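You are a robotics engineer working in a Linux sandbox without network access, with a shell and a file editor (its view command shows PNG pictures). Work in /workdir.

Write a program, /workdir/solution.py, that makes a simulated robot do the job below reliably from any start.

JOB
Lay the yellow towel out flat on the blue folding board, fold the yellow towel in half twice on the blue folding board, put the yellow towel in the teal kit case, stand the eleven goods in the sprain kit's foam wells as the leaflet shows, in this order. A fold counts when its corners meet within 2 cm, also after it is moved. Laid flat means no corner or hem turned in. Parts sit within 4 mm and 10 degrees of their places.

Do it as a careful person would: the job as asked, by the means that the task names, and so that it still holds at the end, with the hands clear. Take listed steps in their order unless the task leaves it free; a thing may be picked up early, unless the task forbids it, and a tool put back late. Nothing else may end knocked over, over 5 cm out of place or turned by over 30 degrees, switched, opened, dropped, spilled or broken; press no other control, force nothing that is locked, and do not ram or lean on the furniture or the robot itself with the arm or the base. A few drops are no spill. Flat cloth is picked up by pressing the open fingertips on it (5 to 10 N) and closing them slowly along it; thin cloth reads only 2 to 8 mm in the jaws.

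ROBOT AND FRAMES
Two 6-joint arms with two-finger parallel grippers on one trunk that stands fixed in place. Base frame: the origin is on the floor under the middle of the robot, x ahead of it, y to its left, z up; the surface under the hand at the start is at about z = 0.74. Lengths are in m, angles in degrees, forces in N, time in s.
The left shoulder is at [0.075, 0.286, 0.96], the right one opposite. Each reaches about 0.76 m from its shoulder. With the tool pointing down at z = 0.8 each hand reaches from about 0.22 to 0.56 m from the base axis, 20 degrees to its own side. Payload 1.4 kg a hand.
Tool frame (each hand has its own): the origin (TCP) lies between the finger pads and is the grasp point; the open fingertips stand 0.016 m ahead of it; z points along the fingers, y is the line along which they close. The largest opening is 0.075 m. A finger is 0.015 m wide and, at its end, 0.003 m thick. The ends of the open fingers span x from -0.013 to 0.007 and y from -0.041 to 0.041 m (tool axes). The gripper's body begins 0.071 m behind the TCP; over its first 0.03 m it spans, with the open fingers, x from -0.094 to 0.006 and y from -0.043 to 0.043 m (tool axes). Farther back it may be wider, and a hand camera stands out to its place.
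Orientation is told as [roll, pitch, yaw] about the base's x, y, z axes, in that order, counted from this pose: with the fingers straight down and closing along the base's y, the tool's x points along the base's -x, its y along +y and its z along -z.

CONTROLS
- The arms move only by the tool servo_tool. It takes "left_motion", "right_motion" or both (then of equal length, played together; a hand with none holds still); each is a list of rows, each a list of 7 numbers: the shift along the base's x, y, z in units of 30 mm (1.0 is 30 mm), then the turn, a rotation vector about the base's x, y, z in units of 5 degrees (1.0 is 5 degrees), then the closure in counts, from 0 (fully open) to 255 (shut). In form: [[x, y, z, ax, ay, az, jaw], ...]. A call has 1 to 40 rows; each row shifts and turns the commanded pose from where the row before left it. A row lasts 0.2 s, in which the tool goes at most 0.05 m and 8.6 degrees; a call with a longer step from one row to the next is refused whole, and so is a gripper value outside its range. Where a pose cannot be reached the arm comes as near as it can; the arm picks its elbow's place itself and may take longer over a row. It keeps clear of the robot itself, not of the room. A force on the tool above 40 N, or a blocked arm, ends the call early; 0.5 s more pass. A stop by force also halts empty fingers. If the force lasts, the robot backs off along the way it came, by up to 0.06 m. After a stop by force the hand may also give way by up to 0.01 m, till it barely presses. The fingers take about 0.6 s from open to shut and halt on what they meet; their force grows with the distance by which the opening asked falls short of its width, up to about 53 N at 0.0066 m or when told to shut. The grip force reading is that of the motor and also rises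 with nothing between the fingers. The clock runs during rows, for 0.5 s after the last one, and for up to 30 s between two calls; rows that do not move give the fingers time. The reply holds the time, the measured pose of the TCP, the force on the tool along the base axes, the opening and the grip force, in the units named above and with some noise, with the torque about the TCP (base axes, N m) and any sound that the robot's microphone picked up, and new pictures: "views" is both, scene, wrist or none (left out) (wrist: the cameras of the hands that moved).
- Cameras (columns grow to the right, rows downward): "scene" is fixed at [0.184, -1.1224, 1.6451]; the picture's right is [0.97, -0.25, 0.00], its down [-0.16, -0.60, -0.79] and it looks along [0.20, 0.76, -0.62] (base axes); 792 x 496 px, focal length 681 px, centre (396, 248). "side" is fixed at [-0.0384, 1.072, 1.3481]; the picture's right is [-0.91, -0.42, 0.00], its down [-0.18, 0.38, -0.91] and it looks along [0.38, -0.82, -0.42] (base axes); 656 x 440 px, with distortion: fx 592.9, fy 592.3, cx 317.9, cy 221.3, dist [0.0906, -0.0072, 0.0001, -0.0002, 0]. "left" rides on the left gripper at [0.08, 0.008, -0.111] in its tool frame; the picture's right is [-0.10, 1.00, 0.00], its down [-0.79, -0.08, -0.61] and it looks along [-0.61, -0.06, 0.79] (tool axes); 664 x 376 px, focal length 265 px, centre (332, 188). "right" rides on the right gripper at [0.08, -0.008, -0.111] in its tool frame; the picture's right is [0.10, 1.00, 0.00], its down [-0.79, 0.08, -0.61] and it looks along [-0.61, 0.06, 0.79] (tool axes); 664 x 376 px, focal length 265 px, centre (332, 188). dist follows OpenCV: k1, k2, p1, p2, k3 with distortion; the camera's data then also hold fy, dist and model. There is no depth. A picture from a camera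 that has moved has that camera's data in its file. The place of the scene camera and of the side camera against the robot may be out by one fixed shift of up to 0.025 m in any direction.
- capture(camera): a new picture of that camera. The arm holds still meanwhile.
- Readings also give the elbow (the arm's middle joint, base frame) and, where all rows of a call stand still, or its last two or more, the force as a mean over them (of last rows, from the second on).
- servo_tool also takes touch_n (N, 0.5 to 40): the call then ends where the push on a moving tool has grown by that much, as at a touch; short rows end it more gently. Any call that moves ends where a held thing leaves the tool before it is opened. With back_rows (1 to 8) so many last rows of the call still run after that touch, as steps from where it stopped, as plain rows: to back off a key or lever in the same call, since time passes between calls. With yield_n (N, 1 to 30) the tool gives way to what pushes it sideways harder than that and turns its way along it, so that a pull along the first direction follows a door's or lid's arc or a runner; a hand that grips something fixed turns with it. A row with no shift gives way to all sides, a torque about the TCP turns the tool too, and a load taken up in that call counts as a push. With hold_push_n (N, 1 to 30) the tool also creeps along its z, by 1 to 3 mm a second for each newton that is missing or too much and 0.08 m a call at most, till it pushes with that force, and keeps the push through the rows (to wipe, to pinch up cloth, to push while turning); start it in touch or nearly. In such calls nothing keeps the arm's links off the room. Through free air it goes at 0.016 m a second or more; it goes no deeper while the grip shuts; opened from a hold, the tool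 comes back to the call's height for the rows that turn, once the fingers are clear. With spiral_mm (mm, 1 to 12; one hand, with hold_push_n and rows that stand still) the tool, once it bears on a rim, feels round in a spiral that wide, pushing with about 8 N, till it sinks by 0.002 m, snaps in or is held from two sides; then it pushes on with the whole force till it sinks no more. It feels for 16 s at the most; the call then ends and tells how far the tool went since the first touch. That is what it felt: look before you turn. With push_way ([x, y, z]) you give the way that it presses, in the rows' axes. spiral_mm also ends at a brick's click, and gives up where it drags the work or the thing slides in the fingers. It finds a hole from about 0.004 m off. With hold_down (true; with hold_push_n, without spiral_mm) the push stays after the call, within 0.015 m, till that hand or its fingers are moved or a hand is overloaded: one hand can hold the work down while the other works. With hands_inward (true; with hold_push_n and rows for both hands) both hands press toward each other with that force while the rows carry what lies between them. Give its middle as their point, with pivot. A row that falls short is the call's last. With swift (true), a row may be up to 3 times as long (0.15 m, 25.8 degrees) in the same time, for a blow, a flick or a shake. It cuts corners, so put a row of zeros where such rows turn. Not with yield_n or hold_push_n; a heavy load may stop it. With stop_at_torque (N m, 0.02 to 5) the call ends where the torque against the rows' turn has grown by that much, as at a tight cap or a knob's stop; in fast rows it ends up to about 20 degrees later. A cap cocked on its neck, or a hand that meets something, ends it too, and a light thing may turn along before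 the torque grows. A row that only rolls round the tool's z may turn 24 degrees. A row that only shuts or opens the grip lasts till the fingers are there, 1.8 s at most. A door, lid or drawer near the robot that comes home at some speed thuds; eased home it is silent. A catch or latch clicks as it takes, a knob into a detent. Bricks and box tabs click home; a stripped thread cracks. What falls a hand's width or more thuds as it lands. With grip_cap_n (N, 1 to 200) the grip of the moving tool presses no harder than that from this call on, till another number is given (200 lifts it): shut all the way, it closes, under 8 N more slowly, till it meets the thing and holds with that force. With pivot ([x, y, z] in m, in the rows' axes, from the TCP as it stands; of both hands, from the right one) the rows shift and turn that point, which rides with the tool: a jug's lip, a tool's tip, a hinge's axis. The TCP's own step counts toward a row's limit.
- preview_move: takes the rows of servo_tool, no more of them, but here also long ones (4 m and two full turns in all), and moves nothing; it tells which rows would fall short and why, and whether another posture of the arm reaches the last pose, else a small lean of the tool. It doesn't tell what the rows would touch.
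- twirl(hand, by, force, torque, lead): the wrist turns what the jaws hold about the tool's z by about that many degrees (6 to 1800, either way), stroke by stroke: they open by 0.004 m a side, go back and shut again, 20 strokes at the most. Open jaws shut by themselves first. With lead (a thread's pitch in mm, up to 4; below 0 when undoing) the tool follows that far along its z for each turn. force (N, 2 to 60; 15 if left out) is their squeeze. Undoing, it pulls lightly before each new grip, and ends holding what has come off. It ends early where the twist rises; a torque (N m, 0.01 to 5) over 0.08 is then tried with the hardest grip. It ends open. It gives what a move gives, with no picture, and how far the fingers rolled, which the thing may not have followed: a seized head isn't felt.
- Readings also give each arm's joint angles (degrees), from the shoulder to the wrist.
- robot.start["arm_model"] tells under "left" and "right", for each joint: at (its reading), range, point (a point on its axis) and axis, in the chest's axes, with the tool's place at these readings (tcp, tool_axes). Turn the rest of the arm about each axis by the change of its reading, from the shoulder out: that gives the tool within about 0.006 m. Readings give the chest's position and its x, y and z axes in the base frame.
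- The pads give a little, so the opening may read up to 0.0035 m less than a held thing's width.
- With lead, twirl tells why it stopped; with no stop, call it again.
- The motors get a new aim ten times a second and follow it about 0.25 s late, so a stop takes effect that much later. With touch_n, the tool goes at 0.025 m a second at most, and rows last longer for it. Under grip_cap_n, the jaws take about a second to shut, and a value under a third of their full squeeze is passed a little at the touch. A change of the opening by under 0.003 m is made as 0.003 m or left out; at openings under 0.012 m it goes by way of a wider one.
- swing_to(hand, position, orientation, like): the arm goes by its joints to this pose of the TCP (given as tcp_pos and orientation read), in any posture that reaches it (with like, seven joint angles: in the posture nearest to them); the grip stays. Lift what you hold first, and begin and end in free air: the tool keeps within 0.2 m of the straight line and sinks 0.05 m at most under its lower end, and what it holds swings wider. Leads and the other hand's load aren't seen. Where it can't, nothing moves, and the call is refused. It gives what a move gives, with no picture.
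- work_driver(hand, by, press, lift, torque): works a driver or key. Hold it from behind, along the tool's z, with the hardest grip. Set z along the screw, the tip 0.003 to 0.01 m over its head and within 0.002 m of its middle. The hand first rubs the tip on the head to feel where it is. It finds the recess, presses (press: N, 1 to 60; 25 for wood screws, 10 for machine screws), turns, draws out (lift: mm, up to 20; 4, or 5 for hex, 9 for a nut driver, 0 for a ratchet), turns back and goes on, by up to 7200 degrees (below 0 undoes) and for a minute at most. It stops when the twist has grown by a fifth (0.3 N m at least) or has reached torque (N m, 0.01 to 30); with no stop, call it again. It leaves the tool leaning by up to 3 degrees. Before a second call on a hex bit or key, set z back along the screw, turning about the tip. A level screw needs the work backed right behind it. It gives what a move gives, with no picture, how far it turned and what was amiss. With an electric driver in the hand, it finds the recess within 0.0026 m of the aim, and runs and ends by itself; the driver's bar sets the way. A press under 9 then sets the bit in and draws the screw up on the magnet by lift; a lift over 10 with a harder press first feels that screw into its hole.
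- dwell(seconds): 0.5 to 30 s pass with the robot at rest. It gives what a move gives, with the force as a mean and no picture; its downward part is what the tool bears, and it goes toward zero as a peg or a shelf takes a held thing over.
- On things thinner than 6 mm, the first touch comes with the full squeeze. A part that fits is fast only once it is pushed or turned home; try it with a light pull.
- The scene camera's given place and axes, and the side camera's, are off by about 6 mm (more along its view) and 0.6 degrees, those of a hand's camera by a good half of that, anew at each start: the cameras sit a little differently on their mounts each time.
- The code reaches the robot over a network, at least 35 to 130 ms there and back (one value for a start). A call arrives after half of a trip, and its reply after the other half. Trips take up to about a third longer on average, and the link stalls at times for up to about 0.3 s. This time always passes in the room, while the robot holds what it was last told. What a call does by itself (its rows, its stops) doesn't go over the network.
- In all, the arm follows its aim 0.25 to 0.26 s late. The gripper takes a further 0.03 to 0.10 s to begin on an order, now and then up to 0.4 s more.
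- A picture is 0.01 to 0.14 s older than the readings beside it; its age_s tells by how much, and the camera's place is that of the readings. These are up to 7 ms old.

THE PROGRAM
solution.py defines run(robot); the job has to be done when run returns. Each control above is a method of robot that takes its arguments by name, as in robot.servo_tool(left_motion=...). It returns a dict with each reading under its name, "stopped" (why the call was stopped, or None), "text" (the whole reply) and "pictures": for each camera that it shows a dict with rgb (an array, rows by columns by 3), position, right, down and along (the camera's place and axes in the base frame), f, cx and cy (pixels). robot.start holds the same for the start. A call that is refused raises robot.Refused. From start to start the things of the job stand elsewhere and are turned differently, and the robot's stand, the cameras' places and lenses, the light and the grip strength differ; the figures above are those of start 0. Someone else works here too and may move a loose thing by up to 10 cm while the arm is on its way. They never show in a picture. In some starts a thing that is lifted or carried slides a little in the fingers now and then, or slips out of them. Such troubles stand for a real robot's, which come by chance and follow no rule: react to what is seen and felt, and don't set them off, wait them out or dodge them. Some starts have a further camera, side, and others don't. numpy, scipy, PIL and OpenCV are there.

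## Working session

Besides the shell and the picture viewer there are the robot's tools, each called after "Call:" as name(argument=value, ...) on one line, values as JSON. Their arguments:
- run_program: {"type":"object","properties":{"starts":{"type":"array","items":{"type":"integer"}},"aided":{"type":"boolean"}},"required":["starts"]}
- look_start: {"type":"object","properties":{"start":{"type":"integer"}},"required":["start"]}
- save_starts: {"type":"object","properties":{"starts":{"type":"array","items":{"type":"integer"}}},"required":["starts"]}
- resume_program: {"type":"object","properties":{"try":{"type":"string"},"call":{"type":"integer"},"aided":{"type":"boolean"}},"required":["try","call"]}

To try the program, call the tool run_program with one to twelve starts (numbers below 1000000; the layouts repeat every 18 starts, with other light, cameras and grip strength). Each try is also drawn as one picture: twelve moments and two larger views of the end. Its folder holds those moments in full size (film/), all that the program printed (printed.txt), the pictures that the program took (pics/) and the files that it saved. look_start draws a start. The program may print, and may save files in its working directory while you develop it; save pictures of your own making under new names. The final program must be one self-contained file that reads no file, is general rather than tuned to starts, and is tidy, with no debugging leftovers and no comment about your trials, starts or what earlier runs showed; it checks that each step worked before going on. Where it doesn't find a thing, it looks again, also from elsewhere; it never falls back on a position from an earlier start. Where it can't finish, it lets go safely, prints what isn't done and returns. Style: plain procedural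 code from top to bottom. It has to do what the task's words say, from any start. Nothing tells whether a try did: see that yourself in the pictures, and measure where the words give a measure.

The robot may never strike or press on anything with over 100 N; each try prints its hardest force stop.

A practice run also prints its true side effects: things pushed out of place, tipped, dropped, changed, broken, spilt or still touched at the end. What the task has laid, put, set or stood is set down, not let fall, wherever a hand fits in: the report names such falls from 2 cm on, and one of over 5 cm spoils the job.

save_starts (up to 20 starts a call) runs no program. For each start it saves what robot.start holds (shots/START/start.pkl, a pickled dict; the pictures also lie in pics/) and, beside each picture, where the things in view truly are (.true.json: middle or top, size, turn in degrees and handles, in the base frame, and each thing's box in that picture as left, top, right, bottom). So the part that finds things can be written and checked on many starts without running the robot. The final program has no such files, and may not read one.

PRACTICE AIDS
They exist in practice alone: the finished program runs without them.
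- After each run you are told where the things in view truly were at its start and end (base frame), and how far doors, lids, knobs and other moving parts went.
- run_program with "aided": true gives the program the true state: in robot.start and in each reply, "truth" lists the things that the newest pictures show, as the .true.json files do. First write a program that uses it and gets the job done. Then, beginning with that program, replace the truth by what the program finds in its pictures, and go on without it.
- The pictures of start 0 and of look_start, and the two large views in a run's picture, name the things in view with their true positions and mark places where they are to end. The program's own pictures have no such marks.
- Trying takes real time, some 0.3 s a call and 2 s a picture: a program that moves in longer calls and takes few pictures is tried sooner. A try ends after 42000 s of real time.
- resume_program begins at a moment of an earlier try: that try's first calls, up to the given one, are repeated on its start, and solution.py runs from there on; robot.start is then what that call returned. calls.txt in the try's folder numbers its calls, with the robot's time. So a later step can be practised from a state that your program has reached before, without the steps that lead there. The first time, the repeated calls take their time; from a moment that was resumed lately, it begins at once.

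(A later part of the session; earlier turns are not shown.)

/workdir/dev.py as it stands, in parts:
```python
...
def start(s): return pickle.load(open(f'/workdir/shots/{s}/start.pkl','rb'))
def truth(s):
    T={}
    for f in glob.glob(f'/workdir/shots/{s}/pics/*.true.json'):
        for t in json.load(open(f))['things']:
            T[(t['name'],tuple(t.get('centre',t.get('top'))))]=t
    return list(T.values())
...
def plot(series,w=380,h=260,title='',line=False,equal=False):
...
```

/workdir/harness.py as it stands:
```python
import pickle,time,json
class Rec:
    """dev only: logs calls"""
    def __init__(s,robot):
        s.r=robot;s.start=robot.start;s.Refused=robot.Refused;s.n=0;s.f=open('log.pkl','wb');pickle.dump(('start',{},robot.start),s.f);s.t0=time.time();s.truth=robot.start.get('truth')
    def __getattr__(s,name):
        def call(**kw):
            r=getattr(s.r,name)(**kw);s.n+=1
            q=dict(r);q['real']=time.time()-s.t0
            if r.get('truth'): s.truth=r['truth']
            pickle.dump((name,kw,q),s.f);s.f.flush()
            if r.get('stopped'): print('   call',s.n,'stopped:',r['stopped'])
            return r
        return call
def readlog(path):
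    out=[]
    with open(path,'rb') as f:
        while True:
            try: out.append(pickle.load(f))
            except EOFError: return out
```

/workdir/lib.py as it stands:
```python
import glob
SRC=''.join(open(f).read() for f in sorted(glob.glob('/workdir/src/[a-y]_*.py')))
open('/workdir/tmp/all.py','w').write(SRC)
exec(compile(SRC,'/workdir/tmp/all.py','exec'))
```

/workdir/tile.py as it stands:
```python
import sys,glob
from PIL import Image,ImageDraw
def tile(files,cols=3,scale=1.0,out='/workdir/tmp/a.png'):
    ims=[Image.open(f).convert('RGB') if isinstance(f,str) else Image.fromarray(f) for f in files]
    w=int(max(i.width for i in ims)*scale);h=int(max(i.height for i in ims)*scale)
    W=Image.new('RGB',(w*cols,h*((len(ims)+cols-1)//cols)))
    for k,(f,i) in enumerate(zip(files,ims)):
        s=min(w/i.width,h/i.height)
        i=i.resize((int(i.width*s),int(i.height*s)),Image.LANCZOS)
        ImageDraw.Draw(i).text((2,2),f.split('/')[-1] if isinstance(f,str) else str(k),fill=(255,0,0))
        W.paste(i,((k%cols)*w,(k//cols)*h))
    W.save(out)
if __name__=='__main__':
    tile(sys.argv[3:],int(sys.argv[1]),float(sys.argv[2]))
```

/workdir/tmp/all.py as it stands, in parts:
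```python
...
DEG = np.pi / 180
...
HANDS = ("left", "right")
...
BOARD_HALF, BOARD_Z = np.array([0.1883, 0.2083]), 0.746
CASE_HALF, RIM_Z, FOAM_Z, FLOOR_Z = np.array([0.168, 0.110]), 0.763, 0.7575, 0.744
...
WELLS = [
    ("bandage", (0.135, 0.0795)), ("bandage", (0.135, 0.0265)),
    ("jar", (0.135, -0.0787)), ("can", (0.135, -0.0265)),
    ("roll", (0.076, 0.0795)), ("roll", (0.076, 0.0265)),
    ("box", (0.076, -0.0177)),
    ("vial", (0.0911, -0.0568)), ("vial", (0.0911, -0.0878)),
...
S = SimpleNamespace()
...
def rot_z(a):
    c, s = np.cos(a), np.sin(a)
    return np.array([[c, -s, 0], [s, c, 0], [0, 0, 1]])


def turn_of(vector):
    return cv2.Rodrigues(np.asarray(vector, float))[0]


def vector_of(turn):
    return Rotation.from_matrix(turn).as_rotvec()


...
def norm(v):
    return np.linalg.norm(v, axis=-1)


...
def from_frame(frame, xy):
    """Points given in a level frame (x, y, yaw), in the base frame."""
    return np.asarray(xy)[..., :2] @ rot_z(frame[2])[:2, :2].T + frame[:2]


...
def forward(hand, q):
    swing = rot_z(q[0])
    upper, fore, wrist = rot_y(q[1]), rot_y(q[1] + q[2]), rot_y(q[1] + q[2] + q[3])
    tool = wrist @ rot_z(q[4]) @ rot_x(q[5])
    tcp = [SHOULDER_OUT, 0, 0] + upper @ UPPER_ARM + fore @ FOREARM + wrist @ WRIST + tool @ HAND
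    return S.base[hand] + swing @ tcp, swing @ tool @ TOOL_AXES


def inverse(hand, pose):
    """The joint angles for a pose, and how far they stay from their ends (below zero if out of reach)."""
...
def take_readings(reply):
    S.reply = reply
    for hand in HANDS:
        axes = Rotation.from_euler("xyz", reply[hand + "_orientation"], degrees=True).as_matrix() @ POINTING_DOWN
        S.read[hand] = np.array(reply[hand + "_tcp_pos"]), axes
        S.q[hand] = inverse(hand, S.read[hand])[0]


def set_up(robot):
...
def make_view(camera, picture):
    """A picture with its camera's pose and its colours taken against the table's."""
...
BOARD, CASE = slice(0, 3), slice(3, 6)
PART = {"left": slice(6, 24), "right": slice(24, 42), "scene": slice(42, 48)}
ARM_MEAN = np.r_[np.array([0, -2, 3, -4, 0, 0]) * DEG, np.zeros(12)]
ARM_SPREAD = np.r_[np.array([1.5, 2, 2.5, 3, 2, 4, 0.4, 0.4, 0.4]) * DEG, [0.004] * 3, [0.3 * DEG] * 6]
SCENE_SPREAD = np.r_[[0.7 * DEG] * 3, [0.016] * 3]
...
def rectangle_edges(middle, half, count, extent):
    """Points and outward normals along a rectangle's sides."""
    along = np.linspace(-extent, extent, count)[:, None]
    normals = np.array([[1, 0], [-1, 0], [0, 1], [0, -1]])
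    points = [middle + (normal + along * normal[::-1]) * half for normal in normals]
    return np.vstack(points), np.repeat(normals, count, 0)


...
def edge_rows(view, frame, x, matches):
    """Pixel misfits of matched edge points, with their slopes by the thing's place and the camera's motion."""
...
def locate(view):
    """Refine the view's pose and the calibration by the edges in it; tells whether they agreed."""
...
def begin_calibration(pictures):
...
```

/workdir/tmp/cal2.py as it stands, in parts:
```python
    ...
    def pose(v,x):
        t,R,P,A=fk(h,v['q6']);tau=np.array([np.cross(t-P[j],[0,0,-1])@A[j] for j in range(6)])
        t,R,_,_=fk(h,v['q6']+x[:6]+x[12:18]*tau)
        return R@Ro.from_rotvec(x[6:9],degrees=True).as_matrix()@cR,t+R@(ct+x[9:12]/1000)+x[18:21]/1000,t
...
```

```bash
cd /workdir && python3 - <<'EOF'
import pickle
L=pickle.load(open('runs/002_start0/log.pkl','rb'))
print(type(L[0]),L[0].keys())
EOF
cat runs/002_start0/solution.py | head -60; cut -c1-400 runs/002_start0/printed.txt | head -60
```

```text
<class 'dict'> dict_keys(['stopped', 'text', 'clock', 'left_tcp_pos', 'left_orientation', 'left_force', 'left_moment', 'left_gripper_width', 'left_finger_force', 'left_joint angles', 'left_elbow', 'right_tcp_pos', 'right_orientation', 'right_force', 'right_moment', 'right_gripper_width', 'right_finger_force', 'right_joint angles', 'right_elbow', 'chest position', 'chest axes', 'truth', 'pictures', 'arm_model'])
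import numpy as np, pickle, os, time
from scipy.spatial.transform import Rotation as Ro
R0=np.diag([-1.,1,-1])
def Rof(o): return Ro.from_euler('xyz',o,degrees=True).as_matrix()@R0
def run(robot):
    print(os.getcwd(), os.listdir('.'))
    log=[robot.start]
    last=[robot.start]
    def go(h,p,R,jaw=0,views='none',speed=0.04,rs=7):
        s=last[0]
        p0=np.array(s[h+'_tcp_pos']);Rr=Rof(s[h+'_orientation'])
        d=np.array(p)-p0;rv=np.degrees(Ro.from_matrix(R@Rr.T).as_rotvec())
        n=int(max(1,np.ceil(np.linalg.norm(d)/speed),np.ceil(np.linalg.norm(rv)/rs)))
        rows=[list(d/n/0.03)+list(rv/n/5)+[jaw]]*n
        t=time.time()
        r=robot.servo_tool(**{h+'_motion':rows},views=views)
        last[0]=r;log.append(r)
        print(h,'want',np.round(p,4),'got',r[h+'_tcp_pos'],r[h+'_orientation'],'err',np.round((np.array(r[h+'_tcp_pos'])-p)*1000,1),np.round(np.degrees(Ro.from_matrix(Rof(r[h+'_orientation'])@R.T).as_rotvec()),1),r[h+'_force'],r['stopped'],r['clock'],round(time.time()-t,2))
        return r
    def ori(h,p,tilt,yaw):
        az=np.degrees(np.arctan2(p[1]-(0.3 if h=='left' else -0.3),p[0]-0.06))
        return Ro.from_euler('z',az,degrees=True).as_matrix()@Ro.from_euler('y',-tilt,degrees=True).as_matrix()@Ro.from_euler('z',yaw,degrees=True).as_matrix()@R0
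    for i in range(3):
        r=robot.servo_tool(left_motion=[[0,0,0,0,0,0,0]]*2);print(r['left_tcp_pos'],r['left_orientation'],r['clock'])
    print(r['text']); last[0]=r
    for i in range(5):
        r=robot.servo_tool(left_motion=[[0.1,0,0,0,0,0,0]]);print(r['left_tcp_pos'],r['left_orientation'],r['clock'])
    last[0]=r
    print(robot.preview_move(left_motion=[[20,0,0,0,0,0,0]])['text'])
    for p,t,y in [((.35,.2,.99),0,0),((.45,.2,1.0),0,0),((.45,.1,.92),20,0),((.45,-.05,.9),30,0),((.45,-.05,.9),30,40),((.45,-.05,.9),30,-40),((.3,.0,.88),0,0),((.3,.3,.95),0,-50),((.35,.45,.95),0,-30),((.3,.4,1.0),0,0)]:
        go('left',p,ori('left',p,t,y),views='wrist')
    for p,t,y in [((.35,-.35,.99),0,0),((.45,-.35,1.0),0,0),((.4,-.2,.92),0,0),((.5,-.15,.88),20,0),((.55,-.15,.85),40,0),((.55,-.15,.85),40,40),((.55,-.15,.85),40,-40),((.5,-.15,.83),20,-20),((.4,-.05,.88),0,0),((.45,.1,.9),35,0),((.35,-.3,.97),0,0)]:
        go('right',p,ori('right',p,t,y),views='wrist')
    t=time.time();r=robot.capture(camera='scene');print(time.time()-t,r['text'],list(r));log.append(r)
    pickle.dump(log,open('log.pkl','wb'))
/workdir/runs/002_start0 ['.link', 'solution.py', 'printed.txt', 'pics']
[0.2629, 0.064, 0.9658] [-1.3, 0.1, -0.9] 1.0
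[0.2629, 0.064, 0.9658] [-1.3, 0.1, -0.9] 2.0
[0.2629, 0.064, 0.9657] [-1.3, 0.1, -0.9] 3.2
clock: 3.2
left_tcp_pos: [0.2629, 0.064, 0.9657]
left_orientation: [-1.3, 0.1, -0.9]
left_force: [-0.6, 0.3, 0.0]
left_mean force: [0.08, 0.07, 0.01]
left_moment: [0.0, 0.0, 0.04]
left_gripper_width: 0.075
left_finger_force: 0.1
left_joint angles: [43.3, 14.6, 0.0, 91.3, 73.2, 88.9, 42.3]
left_elbow: [0.1229, 0.2409, 1.2148]
right_tcp_pos: [0.2348, -0.4973, 0.9614]
right_orientation: [0.9, 0.7, -1.0]
right_force: [0.3, 0.1, 0.0]
right_mean force: [-0.29, 0.02, -0.08]
right_moment: [0.02, 0.01, 0.0]
right_gripper_width: 0.075
right_finger_force: 0.1
right_joint angles: [-42.3, 6.2, 0.0, 102.4, 72.6, 89.8, -41.2]
right_elbow: [0.096, -0.333, 1.2219]
left joints allow a turn about the tool's z of: [170.0, -70.0]
chest position: [-0.0001, -0.0002, 0.9601]
chest axes: [[1.0, 0.0, 0.0], [0.0, 1.0, 0.0], [0.0, 0.0, 1.0]]
[0.2638, 0.0646, 0.9658] [-1.3, 0.1, -0.8] 4.0
[0.264, 0.0645, 0.9659] [-1.3, 0.1, -0.8] 4.8
[0.2671, 0.0645, 0.9663] [-1.4, 0.0, -0.6] 5.6
[0.2705, 0.0646, 0.9657] [-1.4, 0.0, -0.5] 6.4
[0.2736, 0.0642, 0.9663] [-1.5, -0.2, -0.5] 7.2
left hand would fall short: row 1 (row 1: joint 4 at its end (1 is at the shoulder); short by 0.476 m and 0.0 degrees; no clear posture reaches the last pose from here)
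left want [0.35 0.2  0.99] got [0.3532, 0.1947, 0.9888] [-0.5, -1.2, -16.7] err [ 3.2 -5.3 -1.2] [-0.8 -1.   2.3] [-5.3, 1.5, -2.5] None 8.7 5.21
left want [0.45 0.2  1.  ] got [0.4036, 0.1985, 0.9941] [-0.3, -0.8, -17.7] err [-46.4  -1.5  -5.9] [-0.5 -0.7 -3.3] [-6.2, 1.8, -4.3] None 9.7 3.12
left want [0.45 0.1  0.92] got [0.4431, 0.1078, 0.9306] [0.0, -17.3, -28.1] err [-6.9  7.8 10.6] [ 1.3  2.4 -1. ] [0.6, -1.6, 1.9] None 11.1 5.02
left want [ 0.45 -0.05  0.9 ] got [0.4478, -0.046, 0.8907] [0.1, -29.4, -41.9] err [-2.2  4.  -9.3] [0.5 0.4 0.1] [-5.6, 5.2, -0.3] None 12.7 6.78
left want [ 0.45 -0.05  0.9 ] got [0.455, -0.0599, 0.9008] [-19.1, -24.7, 0.3] err [ 5.  -9.9  0.8] [ 1.2 -2.2 -1.4] [0.3, -1.6, 1.0] None 14.6 6.55
left want [ 0.45 -0.05  0.9 ] got [0.4525, -0.045, 0.8883] [17.1, -23.7, -80.4] err [  2.5   5.  -11.7] [-1.5  2.8  4.3] [4.3, -3.7, 1.0] None 17.6 9.25
left want [0.3  0.   0.88] got [0.3144, -0.0053, 0.8775] [2.9, -1.2, -55.5] err [14.4 -5.3 -2.5] [ 0.8 -3.  -4.1] [4.9, -5.3, 0.4] None 19.4 6.19
left want [0.3  0.3  0.95] got [0.2962, 0.3009, 0.9598] [0.5, 0.2, -46.4] err [-3.8  0.9  9.8] [ 0.5 -0.2  3.6] [3.8, -0.4, 1.2] None 21.8 7.21
left want [0.35 0.45 0.95] got [0.3404, 0.4535, 0.9517] [-0.5, -0.1, -6.6] err [-9.6  3.5  1.7] [-0.5 -0.1 -4. ] [-3.9, -2.6, -2.3] None 23.9 7.94
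left want [0.3 0.4 1. ] got [0.3081, 0.4079, 0.9975] [-0.6, -1.0, 22.7] err [ 8.1  7.9 -2.5] [-0.2 -1.2  0.1] [3.5, 2.2, 0.8] None 25.4 6.25
right want [ 0.35 -0.35  0.99] got [0.3511, -0.3516, 0.9886] [0.7, -1.3, -7.4] err [ 1.1 -1.6 -1.4] [ 0.5 -1.4  2.4] [-4.3, -0.3, -2.8] None 27.1 7.02
right want [ 0.45 -0.35  1.  ] got [0.4151, -0.3496, 0.9957] [0.6, -1.4, -8.9] err [-34.9   0.4  -4.3] [ 0.4 -1.5 -1.6] [-5.7, 0.6, -3.6] None 28.1 4.7
right want [ 0.4  -0.2   0.92] got [0.3959, -0.1972, 0.9315] [0.1, 1.2, 16.3] err [-4.1  2.8 11.5] [-0.2  1.2 -0.1] [0.1, 0.1, 2.1] None 29.8 7.51
right want [ 0.5  -0.15  0.88] got [0.4985, -0.1529, 0.8826] [0.2, -19.5, 17.5] err [-1.5 -2.9  2.6] [ 0.   0.5 -1.3] [0.4, 0.0, 2.6] None 31.3 7.25
right want [ 0.55 -0.15  0.85] got [0.5412, -0.1437, 0.8377] [0.3, -37.0, 17.1] err [ -8.8   6.3 -12.3] [-0.7  2.9  0.3] [1.5, 1.3, 0.7] None 32.5 5.99
right want [ 0.55 -0.15  0.85] got [0.5587, -0.1573, 0.8381] [-27.5, -31.7, 63.2] err [  8.7  -7.3 -11.9] [ 2.3 -0.3 -1. ] [5.1, 1.4, -1.2] None 34.4 8.69
right want [ 0.55 -0.15  0.85] got [0.5495, -0.1471, 0.8429] [24.2, -31.6, -26.4] err [-0.5  2.9 -7.1] [-4.1 -0.1  2.1] [3.3, 1.5, -3.1] None 37.6 13.21
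right want [ 0.5  -0.15  0.83] got [0.5123, -0.1532, 0.8564] [9.5, -22.4, -6.8] err [12.3 -3.2 26.4] [ 2.  -3.8 -3.6] [-7.1, -1.6, -0.9] None 39.1 6.86
right want [ 0.4  -0.05  0.88] got [0.3924, -0.0451, 0.8752] [0.3, 1.4, 36.9] err [-7.6  4.9 -4.8] [-0.6  1.3  0.6] [-8.5, -5.4, -1.4] None 41.2 9.47
right want [0.45 0.1  0.9 ] got [0.4429, 0.094, 0.8867] [0.5, -30.5, 45.7] err [ -7.1  -6.  -13.3] [-2.9  3.4  0.2] [5.1, 4.5, 1.5] None 43.0 8.2
right want [ 0.35 -0.3   0.97] got [0.3578, -0.2952, 0.967] [-0.8, -1.5, 0.4] err [ 7.8  4.8 -3. ] [-0.8 -1.5  0.4] [0.9, 0.2, -2.1] None 45.9 13.12
1.6540343761444092 taken ['stopped', 'text', 'taken', 'truth', 'pictures']
```

```bash
cd /workdir && python3 tile.py 3 0.95 runs/003_start0/pics/023_left.png runs/003_start0/pics/026_left.png runs/003_start0/pics/055_left.png $(ls runs/003_start3/pics/*_left.png | sed -n '3p;4p;$p') $(ls runs/003_start10/pics/*_left.png | sed -n '3p;4p;$p')
```

```text
(no output)
```

View /workdir/tmp/a.png

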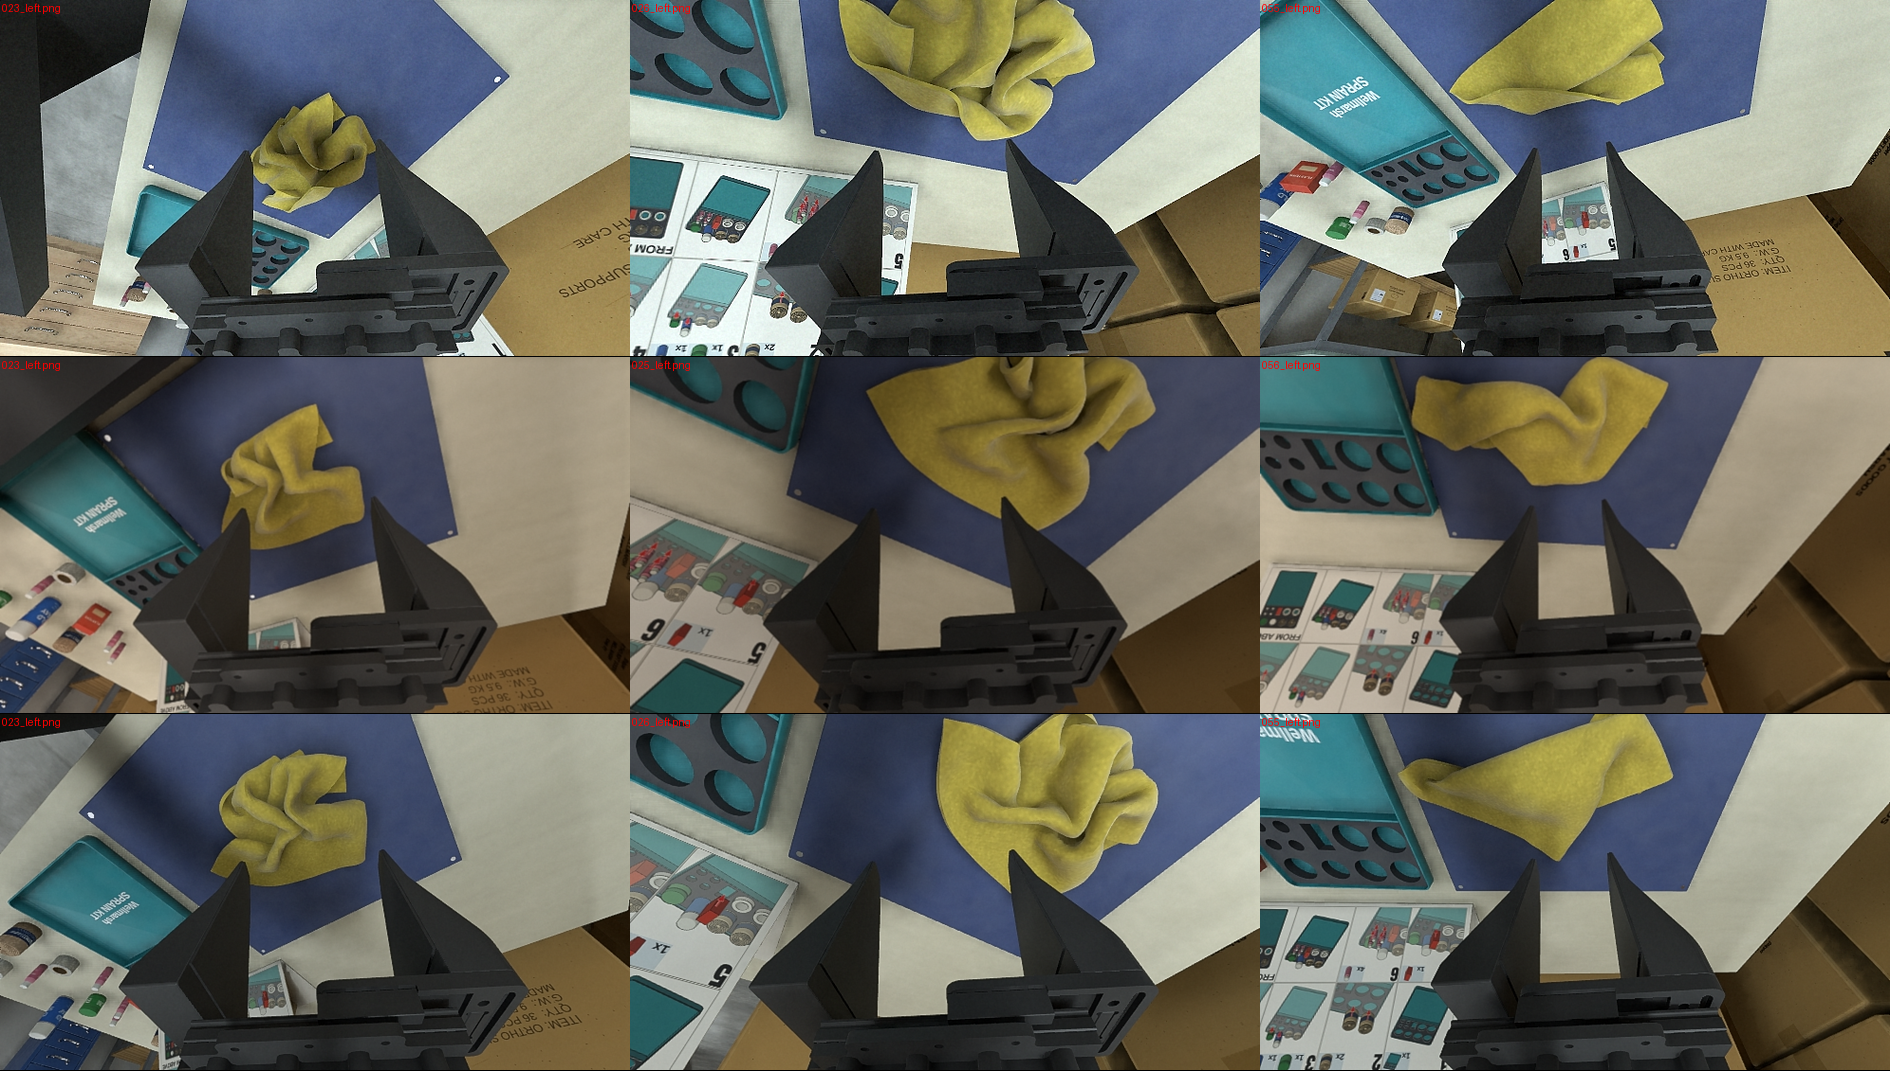

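```bash
cd /workdir && cat > tmp/reach1.py <<'EOF'
import sys;sys.path.insert(0,'/workdir')
from lib import *
from dev import start,truth,plot,tile
np.set_printoptions(precision=2,suppress=True,linewidth=200)
class R: pass
ims=[]
for s in range(18):
    r=R();r.start=start(s);set_up(r);T=truth(s)
    c=[t for t in T if 'case' in t['name'] and 'centre' in t][0];b=[t for t in T if 'board' in t['name']][0]
    fr=np.array([*c['centre'][:2],(c['yaw']+90)*DEG]);W=from_frame(fr,np.array([w[1] for w in WELLS]))
    G=[t for t in T if 'size' in t and len(t['size'])==3 and t['size'][0]<.05 and t['size'][1]<.05]
    g=np.array([t['centre'][:2] for t in G]);rr=norm(g-S.base['right'][:2]);o=np.argsort(-rr)
    print(s,'board',b['top'][:2],'case',fr[:2],round(fr[2]/DEG),len(G),'wells R %.2f-%.2f L %.2f-%.2f'%(norm(W-S.base['right'][:2]).min(),norm(W-S.base['right'][:2]).max(),norm(W-S.base['left'][:2]).min(),norm(W-S.base['left'][:2]).max()),' '.join('%s:%.2f'%(G[i]['name'].split()[-1][:4],rr[i]) for i in list(o[:5])+[o[-1]]), [ (t['name'],t.get('centre')) for t in T if 'leaf' in t['name'] or 'stand' in t['name']])
    Bd=np.array(b['top'][:2])+rectangle_edges(0,BOARD_HALF,9,1)[0];C=from_frame(fr,rectangle_edges(0,CASE_HALF,9,1)[0])
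    ims.append(plot([(-p[:,1],p[:,0]) for p in (g,W,Bd,C,np.array([[.06,.3],[.06,-.3],[.8,.6],[.8,-.6]]))],w=330,h=230,equal=True,title=str(s)))
tile(ims,5)
print(r.start['arm_model']['right']['range'],S.limits['right'][0]/DEG,S.limits['right'][1]/DEG)
EOF
python3 tmp/reach1.py
```

```text
0 board [0.455, 0.2] case [ 0.45 -0.15] 1 11 wells R 0.45-0.57 L 0.59-0.74 roll:0.60 jar:0.58 band:0.58 vial:0.52 roll:0.43 vial:0.29 []
1 board [0.405, 0.25] case [ 0.39 -0.11] 7 11 wells R 0.42-0.54 L 0.51-0.67 vial:0.65 vial:0.59 box:0.57 vial:0.55 vial:0.49 can:0.18 []
2 board [0.455, 0.35] case [0.44 0.01] -5 11 wells R 0.48-0.64 L 0.51-0.63 jar:0.58 box:0.55 roll:0.54 can:0.45 band:0.41 vial:0.23 []
3 board [0.355, 0.35] case [0.32 0.03] 1 11 wells R 0.40-0.57 L 0.39-0.53 vial:0.50 vial:0.46 band:0.41 roll:0.40 box:0.39 band:0.12 []
4 board [0.405, 0.25] case [ 0.37 -0.08] -2 11 wells R 0.39-0.54 L 0.49-0.64 vial:0.60 vial:0.59 roll:0.54 jar:0.52 band:0.45 box:0.18 []
5 board [0.405, 0.2] case [ 0.38 -0.13] 0 11 wells R 0.39-0.52 L 0.52-0.68 vial:0.57 vial:0.52 box:0.50 can:0.49 vial:0.44 band:0.16 []
6 board [0.455, 0.3] case [ 0.49 -0.03] 0 11 wells R 0.52-0.66 L 0.56-0.70 band:0.56 box:0.54 can:0.52 vial:0.47 vial:0.45 vial:0.26 []
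7 board [0.355, 0.35] case [0.35 0.03] 0 11 wells R 0.42-0.59 L 0.41-0.55 vial:0.58 box:0.52 vial:0.47 vial:0.45 can:0.41 roll:0.15 []
8 board [0.355, 0.25] case [ 0.34 -0.09] 1 11 wells R 0.36-0.50 L 0.47-0.62 can:0.51 vial:0.47 jar:0.45 box:0.41 roll:0.35 band:0.17 []
9 board [0.455, 0.3] case [ 0.43 -0.08] 1 11 wells R 0.45-0.58 L 0.53-0.68 vial:0.67 box:0.67 vial:0.62 can:0.61 roll:0.54 band:0.23 []
10 board [0.455, 0.35] case [0.45 0.01] -2 11 wells R 0.50-0.65 L 0.52-0.65 band:0.68 vial:0.54 box:0.53 vial:0.52 jar:0.48 roll:0.29 []
11 board [0.355, 0.3] case [ 0.32 -0.03] -2 11 wells R 0.37-0.53 L 0.43-0.57 band:0.51 vial:0.50 can:0.48 vial:0.43 vial:0.38 band:0.16 []
12 board [0.405, 0.25] case [ 0.41 -0.09] -5 11 wells R 0.43-0.57 L 0.54-0.68 vial:0.58 can:0.53 vial:0.44 vial:0.43 roll:0.38 vial:0.21 []
13 board [0.455, 0.25] case [ 0.44 -0.1 ] 3 11 wells R 0.46-0.59 L 0.55-0.70 box:0.72 vial:0.58 can:0.50 vial:0.49 roll:0.49 jar:0.24 []
14 board [0.455, 0.3] case [ 0.46 -0.05] -10 11 wells R 0.47-0.62 L 0.56-0.69 can:0.56 vial:0.50 band:0.48 box:0.48 vial:0.42 band:0.23 []
15 board [0.355, 0.3] case [ 0.37 -0.04] 1 11 wells R 0.41-0.56 L 0.46-0.61 can:0.61 roll:0.53 box:0.51 vial:0.41 band:0.39 vial:0.13 [('leaflet', [0.694, 0.048, 0.873])]
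16 board [0.405, 0.25] case [ 0.39 -0.09] -2 11 wells R 0.40-0.55 L 0.51-0.66 can:0.58 vial:0.58 vial:0.56 jar:0.53 box:0.49 vial:0.22 []
17 board [0.405, 0.35] case [ 0.4 -0. ] 1 11 wells R 0.46-0.61 L 0.47-0.61 roll:0.61 vial:0.60 vial:0.53 can:0.52 jar:0.47 band:0.20 []
[[-148.0, 173.0], [-88.0, 118.0], [0.0, 0.0], [2.0, 175.0], [-88.0, 88.0], [2.0, 178.0], [-118.0, 118.0]] [-148.  -88.  -88.  -88.  -88. -118.] [173. 118.  85.  88.  88. 118.]
```

View /workdir/tmp/a.png

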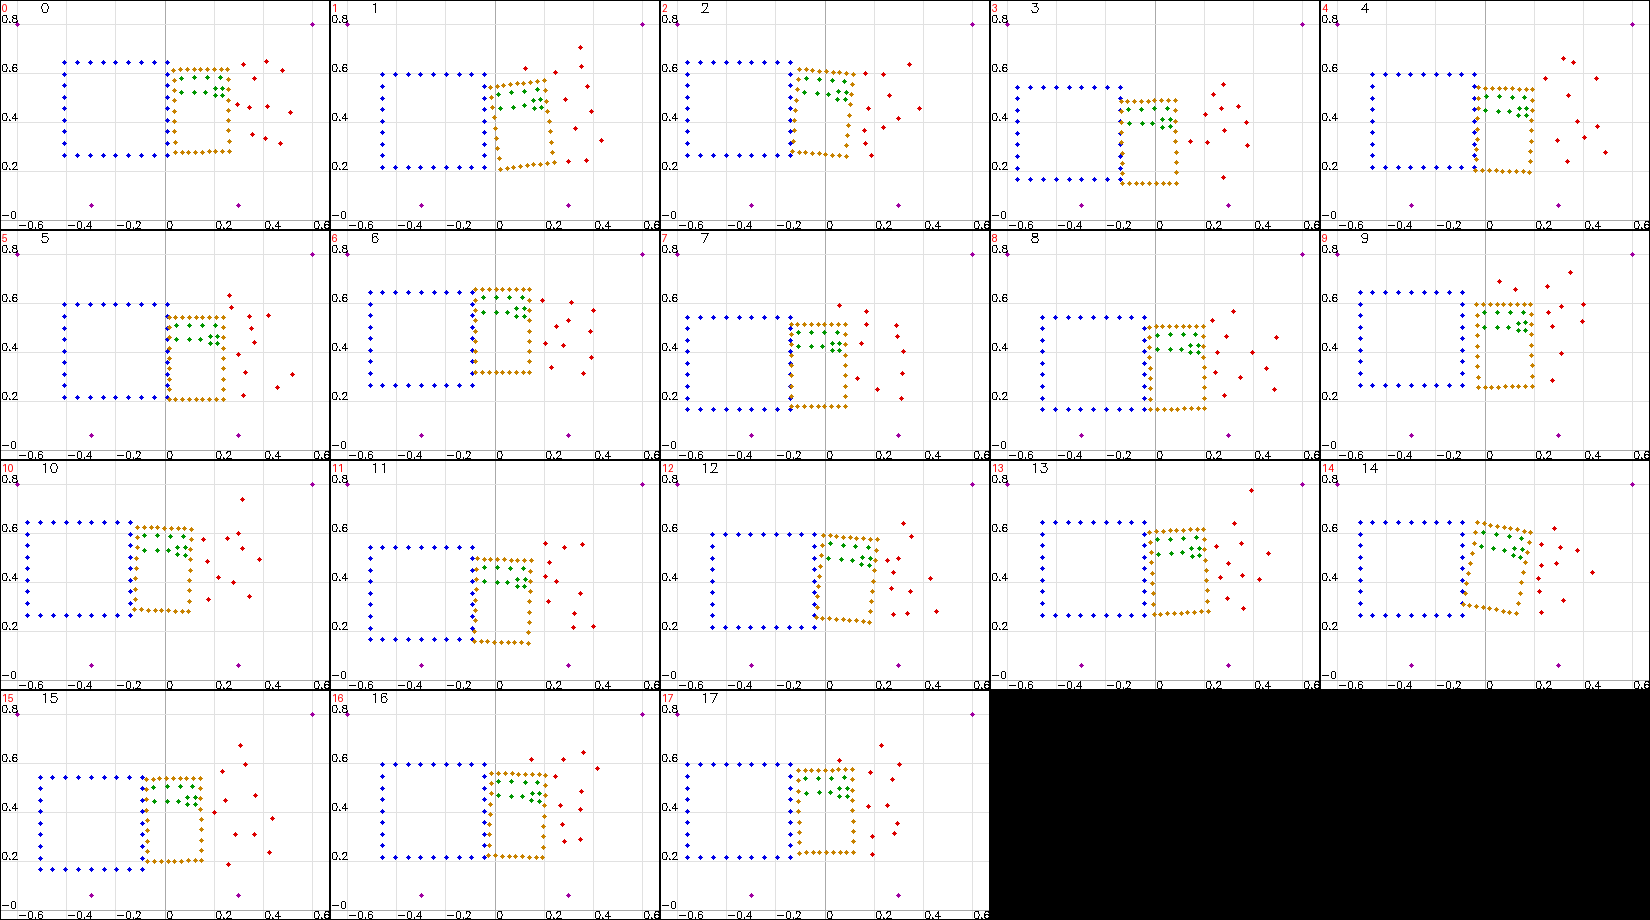

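```bash
cd /workdir && cat > tmp/cal3.py <<'EOF'
import sys;sys.path.insert(0,'/workdir')
import lib as L
from lib import *
from harness import *
np.set_printoptions(precision=2,suppress=True,linewidth=200)
class R: pass
L.ARM_MEAN[:]=0;L.ARM_SPREAD[:6]=np.array([1.5,2,2.5,4,3,4])*DEG
OUT={}
for s in (0,3,8,10):
    log=readlog(f'/workdir/runs/003_start{s}/log.pkl')
    r=R();r.start=log[0][2];set_up(r);T=r.start['truth']
    c=[t for t in T if 'case' in t['name'] and 'centre' in t][0];b=[t for t in T if 'board' in t['name']][0]
    begin_calibration(r.start['pictures'])
    x0=S.x.copy()
    S.x=np.r_[b['top'][:2],0,c['centre'][:2],(c['yaw']+90)*DEG,np.zeros(42)]
    S.cov=np.diag(np.r_[[1e-4]*3,.001,.001,.006,L.ARM_SPREAD,L.ARM_SPREAD,SCENE_SPREAD]**2);S.known=set()
    V=[make_view(k,r.start['pictures'][k]) for k in('left','right')]
    for v in V: locate(v)
    for n,(name,kw,rep) in enumerate(log):
        if name=='servo_tool':
            q0=dict(S.q);take_readings(rep)
            if 'hold_push_n' in kw: break
            for h in HANDS: S.play[h]=np.clip(S.play[h]+(S.q[h]-q0[h])/(.3*DEG),-1,1)
        if name=='capture' and kw['camera'] in HANDS:
            h=kw['camera'];v=make_view(h,rep['pictures'][h]);p0=v.pose;locate(v);V.append(v)
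            print(s,n,h[0],v.located,v.agree.ravel(),'inno',(v.pose[0]-p0[0])*1000,vector_of(v.pose[1]@p0[1].T)/DEG,'slack',v.slack[:6]/DEG)
    for h in HANDS: p=S.x[PART[h]];print(h,p[:6]/DEG,p[6:9]/DEG,p[9:12]*1000,p[12:]/DEG)
    print(S.x[CASE]*[1000,1000,1/DEG],c['centre'],c['yaw'])
    O=[]
    for v in V:
        if not v.located: continue
        M=[(f,se(v,f,S.x,2)) for se,f in((rim_matches,BOARD),(rim_matches,CASE),(well_matches,CASE))]
        O.append(dict(h=v.camera,q=v.q,play=v.play,pose=v.pose,M=M,f=v.f,centre=v.centre))
    OUT[s]=dict(V=O,x=S.x.copy(),mount=dict(S.mount),base=dict(S.base))
pickle.dump(OUT,open('tmp/cal3.pkl','wb'))
EOF
time python3 tmp/cal3.py
```

```text
0 2 r True [ 49  72  20  21 153 176] inno [-9.31 10.01 -2.01] [ 0.31  0.25 -0.16] slack [ 0.19 -0.06  0.08  0.07  0.08  0.12]
0 4 r True [ 51  51  29  32 212 220] inno [-8.54  5.94  0.82] [-0.61  0.1  -0.47] slack [ 0.02 -0.09  0.04  0.07 -0.13  0.14]
0 6 r True [ 22  22  22  26 213 218] inno [-3.32 -5.99 -0.39] [-0.32  0.17 -0.56] slack [-0.4   0.02  0.15  0.11 -0.07  0.02]
0 8 r True [ 30  32  16  16 102 116] inno [0.11 4.76 5.84] [-0.85 -0.37  1.08] slack [ 0.26 -0.11  0.04  0.22 -0.24 -0.22]
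0 10 r True [ 17  17  14  16 176 215] inno [-3.53  2.2   6.44] [ 0.23 -0.64 -0.25] slack [ 0.09 -0.48 -0.17  0.08  0.06  0.21]
0 12 r True [ 53  53  22  27 211 216] inno [-1.88  4.56 -5.6 ] [-0.42  0.57 -0.3 ] slack [ 0.2   0.33  0.12 -0.06 -0.11  0.38]
0 14 r True [ 29  29  22  28 159 169] inno [-0.9  -3.54 -4.95] [-0.27  0.76 -0.29] slack [-0.19  0.29  0.2  -0.04  0.03 -0.03]
0 16 r True [ 51  78  20  22 172 193] inno [-0.5   2.06  2.18] [ 0.21 -0.43 -0.03] slack [ 0.12 -0.13 -0.16 -0.03  0.06  0.12]
0 18 l True [ 64  64  33  33 126 142] inno [-1.27  4.32 -1.79] [ 0.62  0.21 -1.21] slack [-0.12  0.03  0.06  0.04  0.07  0.24]
0 20 l True [69 74 32 33 64 70] inno [ 0.81 -2.94 -1.71] [0.06 0.15 0.19] slack [-0.01  0.06  0.02 -0.04 -0.   -0.13]
0 22 l True [53 54 10 10 66 85] inno [-0.96  3.21 -2.41] [-0.19  0.57  0.74] slack [ 0.15  0.08  0.16  0.04 -0.19 -0.09]
0 24 l True [  0   0  23  24 157 165] inno [-7.8   2.23 -0.54] [-0.03 -0.1  -0.25] slack [-0.2  -0.13  0.03  0.04 -0.01 -0.02]
0 26 l True [  7   9  21  21 112 125] inno [-3.52  4.17  1.88] [0.43 0.21 0.09] slack [ 0.08 -0.2   0.18  0.32  0.11  0.09]
0 28 l True [27 35  0  0 11 22] inno [-0.78 -1.97 -0.91] [-0.29  0.4   0.11] slack [-0.07  0.06 -0.    0.01 -0.29 -0.18]
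0 30 l True [ 27  47  20  32 170 190] inno [4.71 0.43 6.11] [-0.95 -3.22  0.48] slack [ 0.13 -0.48 -0.59 -0.68 -0.08 -0.12]
0 32 l True [ 62  62  31  31 203 220] inno [-2.2  -0.99  2.14] [-0.39  0.32  0.34] slack [ 0.05 -0.11 -0.05  0.17 -0.17 -0.26]
0 35 l True [24 27 10 15 33 40] inno [-2.41 -1.41 -3.64] [ 0.13  0.48 -0.47] slack [-0.28  0.28  0.18 -0.04 -0.13  0.09]
left [-0.86 -2.42  3.99 -5.76  0.21 -0.65] [-0.59  0.01 -0.07] [ 6.74  2.51 -8.35] [-0.34 -0.07  0.07 -0.27  0.04  0.28]
right [ 0.43 -1.93  2.67 -4.83  0.41  5.71] [ 0.02 -0.71  0.13] [11.6  -5.59  3.5 ] [ 0.01  0.03  0.   -0.11  0.19  0.52]
[ 448.66 -148.8     1.37] [0.447, -0.149, 0.752] -89.0
3 2 r True [ 27  27   0   0 183 192] inno [ 1.89  0.66 -0.38] [-0.29 -0.05  0.1 ] slack [ 0.03  0.04 -0.02 -0.03 -0.09 -0.  ]
3 4 r True [ 21  32  14  17 186 209] inno [ 4.43  1.44 -5.24] [-0.02  0.01  0.58] slack [ 0.05  0.19 -0.03 -0.16 -0.06 -0.07]
3 6 r True [ 22  22  16  17 195 201] inno [-0.39  2.07 -4.53] [-0.85  0.05  0.04] slack [ 0.16  0.11  0.01  0.01 -0.13  0.03]
3 8 r True [38 39  7  8 80 80] inno [ 2.56  3.55 -0.53] [-0.52 -0.02  0.39] slack [ 0.08  0.1  -0.    0.06 -0.17 -0.18]
3 10 r True [  4   4  16  17 188 216] inno [ 1.51  2.51 -1.01] [-0.02  0.3  -0.19] slack [-0.03  0.13 -0.05 -0.03  0.04  0.15]
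3 12 r True [37 39 14 14 96 96] inno [ 1.09 -0.57 -1.69] [-0.47 -0.05 -0.21] slack [-0.07  0.13  0.07  0.04 -0.2   0.02]
3 14 r True [ 10  10  15  18 111 114] inno [ 0.05  0.24 -0.85] [-0.21 -0.17 -0.03] slack [ 0.01  0.05  0.01 -0.   -0.13  0.04]
3 16 r True [ 54  54   8   8 184 194] inno [-1.48  1.06  0.2 ] [ 0.2  -0.25 -0.03] slack [ 0.06 -0.13 -0.05 -0.05  0.09  0.09]
3 18 l True [ 39  39  25  25 207 218] inno [ 0.35 -0.86  0.23] [-0.09 -0.04 -0.14] slack [-0.04  0.   -0.02 -0.   -0.04 -0.  ]
3 20 l True [ 40  40  13  13  96 100] inno [ 1.46 -0.12 -1.02] [-0.46 -0.2  -0.2 ] slack [-0.06  0.02 -0.01 -0.02 -0.13  0.06]
3 22 l True [32 36  9  9 48 49] inno [-0.31 -1.74  1.02] [-0.2   0.28  0.24] slack [-0.01 -0.02 -0.01  0.06 -0.07 -0.07]
3 24 l True [ 11  14  23  23 189 192] inno [-0.42  0.61 -1.48] [ 0.29  0.09 -0.07] slack [-0.02  0.09  0.06  0.01  0.06  0.04]
3 26 l True [ 17  18  20  20 209 213] inno [-1.56  3.43 -2.01] [ 0.88  0.22 -0.13] slack [0.01 0.04 0.08 0.05 0.21 0.17]
3 28 l True [ 20  20  22  22 117 130] inno [0.62 0.46 0.89] [ 0.25 -0.3   0.08] slack [ 0.04 -0.04 -0.05 -0.01  0.18  0.01]
3 30 l True [18 18 15 15  7  9] inno [ 1.17 -1.58 -0.57] [-0.18 -0.46  0.21] slack [ 0.   -0.01 -0.08 -0.16 -0.08 -0.18]
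3 32 l True [ 50  50  19  19 179 190] inno [-0.6  -0.52  0.47] [-0.45 -0.11 -0.19] slack [-0.05 -0.04 -0.03  0.07 -0.3  -0.06]
3 35 l True [ 15  16   7   7 136 140] inno [ 1.   -0.35  0.84] [-0.14 -0.27 -0.05] slack [-0.01 -0.06 -0.09 -0.02 -0.03  0.02]
left [ 0.31  0.15 -0.66  1.07 -0.74  1.5 ] [-0.32 -0.21 -0.04] [ 0.42  2.6  -1.69] [-0.08  0.    0.07 -0.12 -0.2   0.03]
right [-0.11  0.53 -1.02 -0.02 -0.   -6.75] [-0.06 -0.34 -0.06] [ 0.3  -0.32  4.04] [-0.06  0.1   0.2  -0.1  -0.03 -0.06]
[320.05  24.05   1.26] [0.319, 0.025, 0.752] -89.0
8 2 r True [ 20  20  11  11 145 165] inno [0.52 1.24 1.86] [-0.54 -0.31  0.07] slack [ 0.05 -0.01 -0.04 -0.02 -0.14  0.02]
8 4 r True [ 22  25  15  22 179 197] inno [ 2.88 -0.37  1.14] [-0.53 -0.08 -0.04] slack [-0.04  0.04 -0.04  0.02 -0.24  0.02]
8 6 r True [ 19  20  15  15 194 210] inno [ 4.56 -3.15  0.32] [-0.43 -0.12 -0.45] slack [-0.24  0.02  0.   -0.01 -0.07  0.04]
8 8 r True [36 36 12 12 87 88] inno [-0.32  0.46  0.75] [-0.12 -0.16  0.66] slack [ 0.08 -0.03 -0.    0.01  0.08 -0.1 ]
8 10 r True [ 14  14  11  11 198 217] inno [-1.53 -0.88 -0.27] [-0.34  0.41 -0.02] slack [-0.01  0.06  0.13  0.12 -0.06 -0.  ]
8 12 r True [ 28  30  15  18 166 175] inno [ 0.27 -1.03  0.02] [-0.5  -0.05 -0.41] slack [-0.14  0.04  0.05  0.1  -0.26  0.1 ]
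8 14 r True [ 18  18  19  20 146 149] inno [ 0.09 -0.39 -0.04] [-0.13  0.01  0.02] slack [-0.01  0.01  0.01  0.03 -0.06 -0.04]
8 16 r True [ 21  21  13  13 159 164] inno [-0.8  -0.36 -0.47] [-0.33  0.17  0.19] slack [ 0.07  0.02  0.08  0.05 -0.19 -0.1 ]
8 18 l True [54 54 14 14 59 63] inno [ 1.1  -0.33 -2.31] [-0.    0.39 -0.76] slack [-0.09  0.09  0.06 -0.04 -0.04  0.12]
8 20 l True [54 54  9  9 10 16] inno [ 1.62 -3.66 -2.31] [-0.19  0.04 -0.12] slack [-0.08  0.08  0.05 -0.03 -0.08 -0.01]
8 22 l True [ 45  45  13  13 117 132] inno [ 0.53 -5.72  1.89] [-0.1   0.13  0.52] slack [-0.09  0.01 -0.07  0.09 -0.06 -0.23]
8 24 l False [  0   0  13  16   4 162] inno [0. 0. 0.] [0. 0. 0.] slack [0. 0. 0. 0. 0. 0.]
8 26 l True [ 14  14  19  19 194 200] inno [ 23.84 -13.56  15.93] [-2.29 -2.88 -0.13] slack [ 0.1  -0.68 -0.9  -0.65  0.14  0.24]
8 28 l True [ 13  19   3   4 109 153] inno [-0.04  7.29 -1.13] [1.49 0.38 0.77] slack [ 0.48  0.26  0.37  0.24  0.61 -0.06]
8 30 l True [ 25  30  20  20 120 161] inno [3.92 1.02 0.69] [-0.88 -0.71  0.42] slack [ 0.24 -0.1  -0.18 -0.09 -0.18 -0.12]
8 32 l True [ 51  51  32  32 193 220] inno [-0.99  0.33 -1.57] [ 0.23  0.47 -0.05] slack [-0.01  0.09  0.2   0.13  0.07  0.05]
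8 35 l False [ 8  8  4  6  5 43] inno [0. 0. 0.] [0. 0. 0.] slack [0. 0. 0. 0. 0. 0.]
left [-0.49  0.7  -4.46  6.59  3.32  2.98] [-0.1   0.23  0.09] [-7.77 -2.78 16.58] [ 0.26 -0.22 -0.28  0.38  0.11  0.51]
right [-0.02  0.64 -0.63  0.83 -0.7   1.77] [ 0.13 -0.3  -0.04] [-6.45  2.84  0.04] [-0.09 -0.    0.01  0.02 -0.02  0.26]
[337.24 -89.53   1.23] [0.337, -0.09, 0.752] -89.0
10 2 r True [ 28  30  28  29 121 124] inno [-1.35  3.6  -2.17] [ 0.17 -0.35 -0.28] slack [-0.   -0.03 -0.01 -0.03 -0.    0.07]
10 4 r True [ 28  31  19  19 195 200] inno [-3.37  3.2  -2.58] [-0.99 -0.42 -0.08] slack [ 0.11  0.07  0.04  0.01 -0.34 -0.07]
10 6 r True [ 22  22  21  23 151 155] inno [ 0.41 -1.71 -2.08] [-0.61 -0.31 -0.34] slack [-0.09  0.04  0.03 -0.01 -0.11 -0.  ]
10 8 r True [ 34  36  16  16 133 141] inno [-1.39  2.99 -0.78] [-0.57 -0.2   0.48] slack [ 0.14  0.01  0.01  0.03 -0.23 -0.11]
10 10 r True [ 63  64  27  27 207 215] inno [ 2.07  3.34 11.85] [ 0.85 -3.44 -0.42] slack [ 0.06 -0.81 -0.69 -0.55 -0.42  0.19]
10 12 r True [ 35  36  21  22 179 184] inno [-0.75 -1.04 -4.07] [-1.03  0.18 -0.3 ] slack [-0.02  0.21  0.16  0.1  -0.33 -0.02]
10 14 r True [ 27  27  17  22 179 181] inno [-1.98  0.03 -1.58] [-0.36  0.32  0.04] slack [ 0.07  0.1   0.09  0.05 -0.05  0.03]
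10 16 r True [ 72  73  13  13 146 155] inno [-2.09  0.79  2.23] [ 0.29 -0.33  0.02] slack [ 0.07 -0.22 -0.11  0.05  0.15  0.07]
10 18 l True [ 41  41  23  23 191 213] inno [ 1.11 -1.94  0.01] [-0.39 -0.05 -0.22] slack [-0.06  0.01 -0.02 -0.02 -0.1  -0.01]
10 20 l True [67 67 26 26  0  0] inno [ 2.69 -4.48 -0.29] [ 0.01 -0.35 -0.34] slack [-0.17 -0.   -0.03 -0.08 -0.05  0.02]
10 22 l True [41 41  8  8 57 71] inno [0.71 0.14 0.97] [-0.19  0.08  0.02] slack [-0.   -0.02 -0.02  0.02 -0.05 -0.01]
10 24 l True [  7   9  23  25 183 192] inno [-0.76 -0.97 -0.56] [ 0.34  0.37 -0.22] slack [-0.07  0.1   0.09  0.1   0.03  0.04]
10 26 l True [ 22  22  14  21 202 215] inno [ 1.15  1.3  -3.24] [0.53 0.48 0.1 ] slack [0.05 0.09 0.04 0.05 0.06 0.01]
10 28 l True [ 24  24  18  18 121 145] inno [0.25 0.07 1.14] [ 0.21 -0.14 -0.02] slack [-0.01 -0.05 -0.03  0.03  0.12  0.01]
10 30 l True [43 43 20 20 35 46] inno [ 0.1  -2.15  0.45] [-0.03 -0.03  0.23] slack [-0.02 -0.02 -0.02 -0.01 -0.03 -0.23]
10 32 l True [ 64  64  24  24 198 220] inno [-1.15 -0.35  0.29] [-0.3  -0.07 -0.05] slack [ 0.01 -0.07  0.    0.06 -0.23 -0.04]
10 35 l True [12 12  5  5 82 83] inno [ 0.86 -0.11  0.43] [-0.06 -0.27  0.07] slack [ 0.02 -0.04 -0.07 -0.05 -0.02 -0.03]
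left [ 0.62  0.21 -0.03  0.26 -0.91 -2.3 ] [-0.17  0.02 -0.07] [-5.8   1.7   2.23] [-0.11 -0.06  0.02 -0.14 -0.08  0.05]
right [ 1.   -0.97  1.04 -1.72 -0.27 -4.5 ] [ 0.55 -0.46 -0.18] [6.   5.   2.25] [-0.1  -0.19  0.28 -0.36 -0.05  0.07]
[453.47   7.16  -2.13] [0.453, 0.007, 0.752] -92.0
real	0m7.775s
user	0m7.621s
sys	0m0.332s
```

```bash
cd /workdir && cat > tmp/cal4.py <<'EOF'
import sys;sys.path.insert(0,'/workdir')
import lib as L
from lib import *
from dev import plot,tile
import pickle
np.set_printoptions(precision=2,suppress=True,linewidth=220)
OUT=pickle.load(open('tmp/cal3.pkl','rb'))
def freefit(v,x):
    w=SimpleNamespace(f=v['f'],centre=v['centre'],pose=v['pose'])
    for it in range(6):
        H=np.eye(6)*1e-3;g=np.zeros(6);rs=[]
        for fr,M in v['M']:
            m,bp,bc=edge_rows(w,fr,x,M);wt=1/(1+(m/.4)**2);H+=bc.T*wt@bc;g-=bc.T@(wt*m);rs.append(m)
        d=np.linalg.solve(H,g);w.pose=(w.pose[0]+d[3:],turn_of(d[:3])@w.pose[1])
    return w.pose,H,np.median(np.abs(np.concatenate(rs)))
for s,D in OUT.items():
    S.base=D['base']
    for v in D['V']:
        v['free'],v['H'],v['rms']=freefit(v,D['x'])
pickle.dump(OUT,open('tmp/cal4.pkl','wb'))
for s,D in OUT.items():
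  for h in HANDS:
    mt,mR=D['mount'][h]
    for v in D['V']:
        if v['h']!=h: continue
        p,Rc=v['free'];Rt=Rc@mR.T;t=p-Rt@mt;q=inverse(h,(t,Rt))[0];sd=np.sqrt(np.diag(np.linalg.inv(v['H'])))
        p0,R0=forward(h,v['q']);Z=rot_z(v['q'][0])
        print(s,h[0],'q',(v['q']/DEG).round(0),'tilt %3.0f'%(90-v['q'][1:4].sum()/DEG),'dq',(q-v['q'])/DEG,'sum %.1f'%((q-v['q'])[1:4].sum()/DEG),'dp',(Z.T@(t-p0)*1000).round(0),'sd %.2f %.1f'%(sd[:3].max()/DEG,sd[3:].max()*1000))
EOF
python3 tmp/cal4.py
```

```text
Traceback (most recent call last):
  File "/workdir/tmp/cal4.py", line 26, in <module>
    p,Rc=v['free'];Rt=Rc@mR.T;t=p-Rt@mt;q=inverse(h,(t,Rt))[0];sd=np.sqrt(np.diag(np.linalg.inv(v['H'])))
                                          ~~~~~~~^^^^^^^^^^
  File "/workdir/tmp/all.py", line 164, in inverse
    low, high = S.limits[hand]
                ^^^^^^^^
AttributeError: 'types.SimpleNamespace' object has no attribute 'limits'
```

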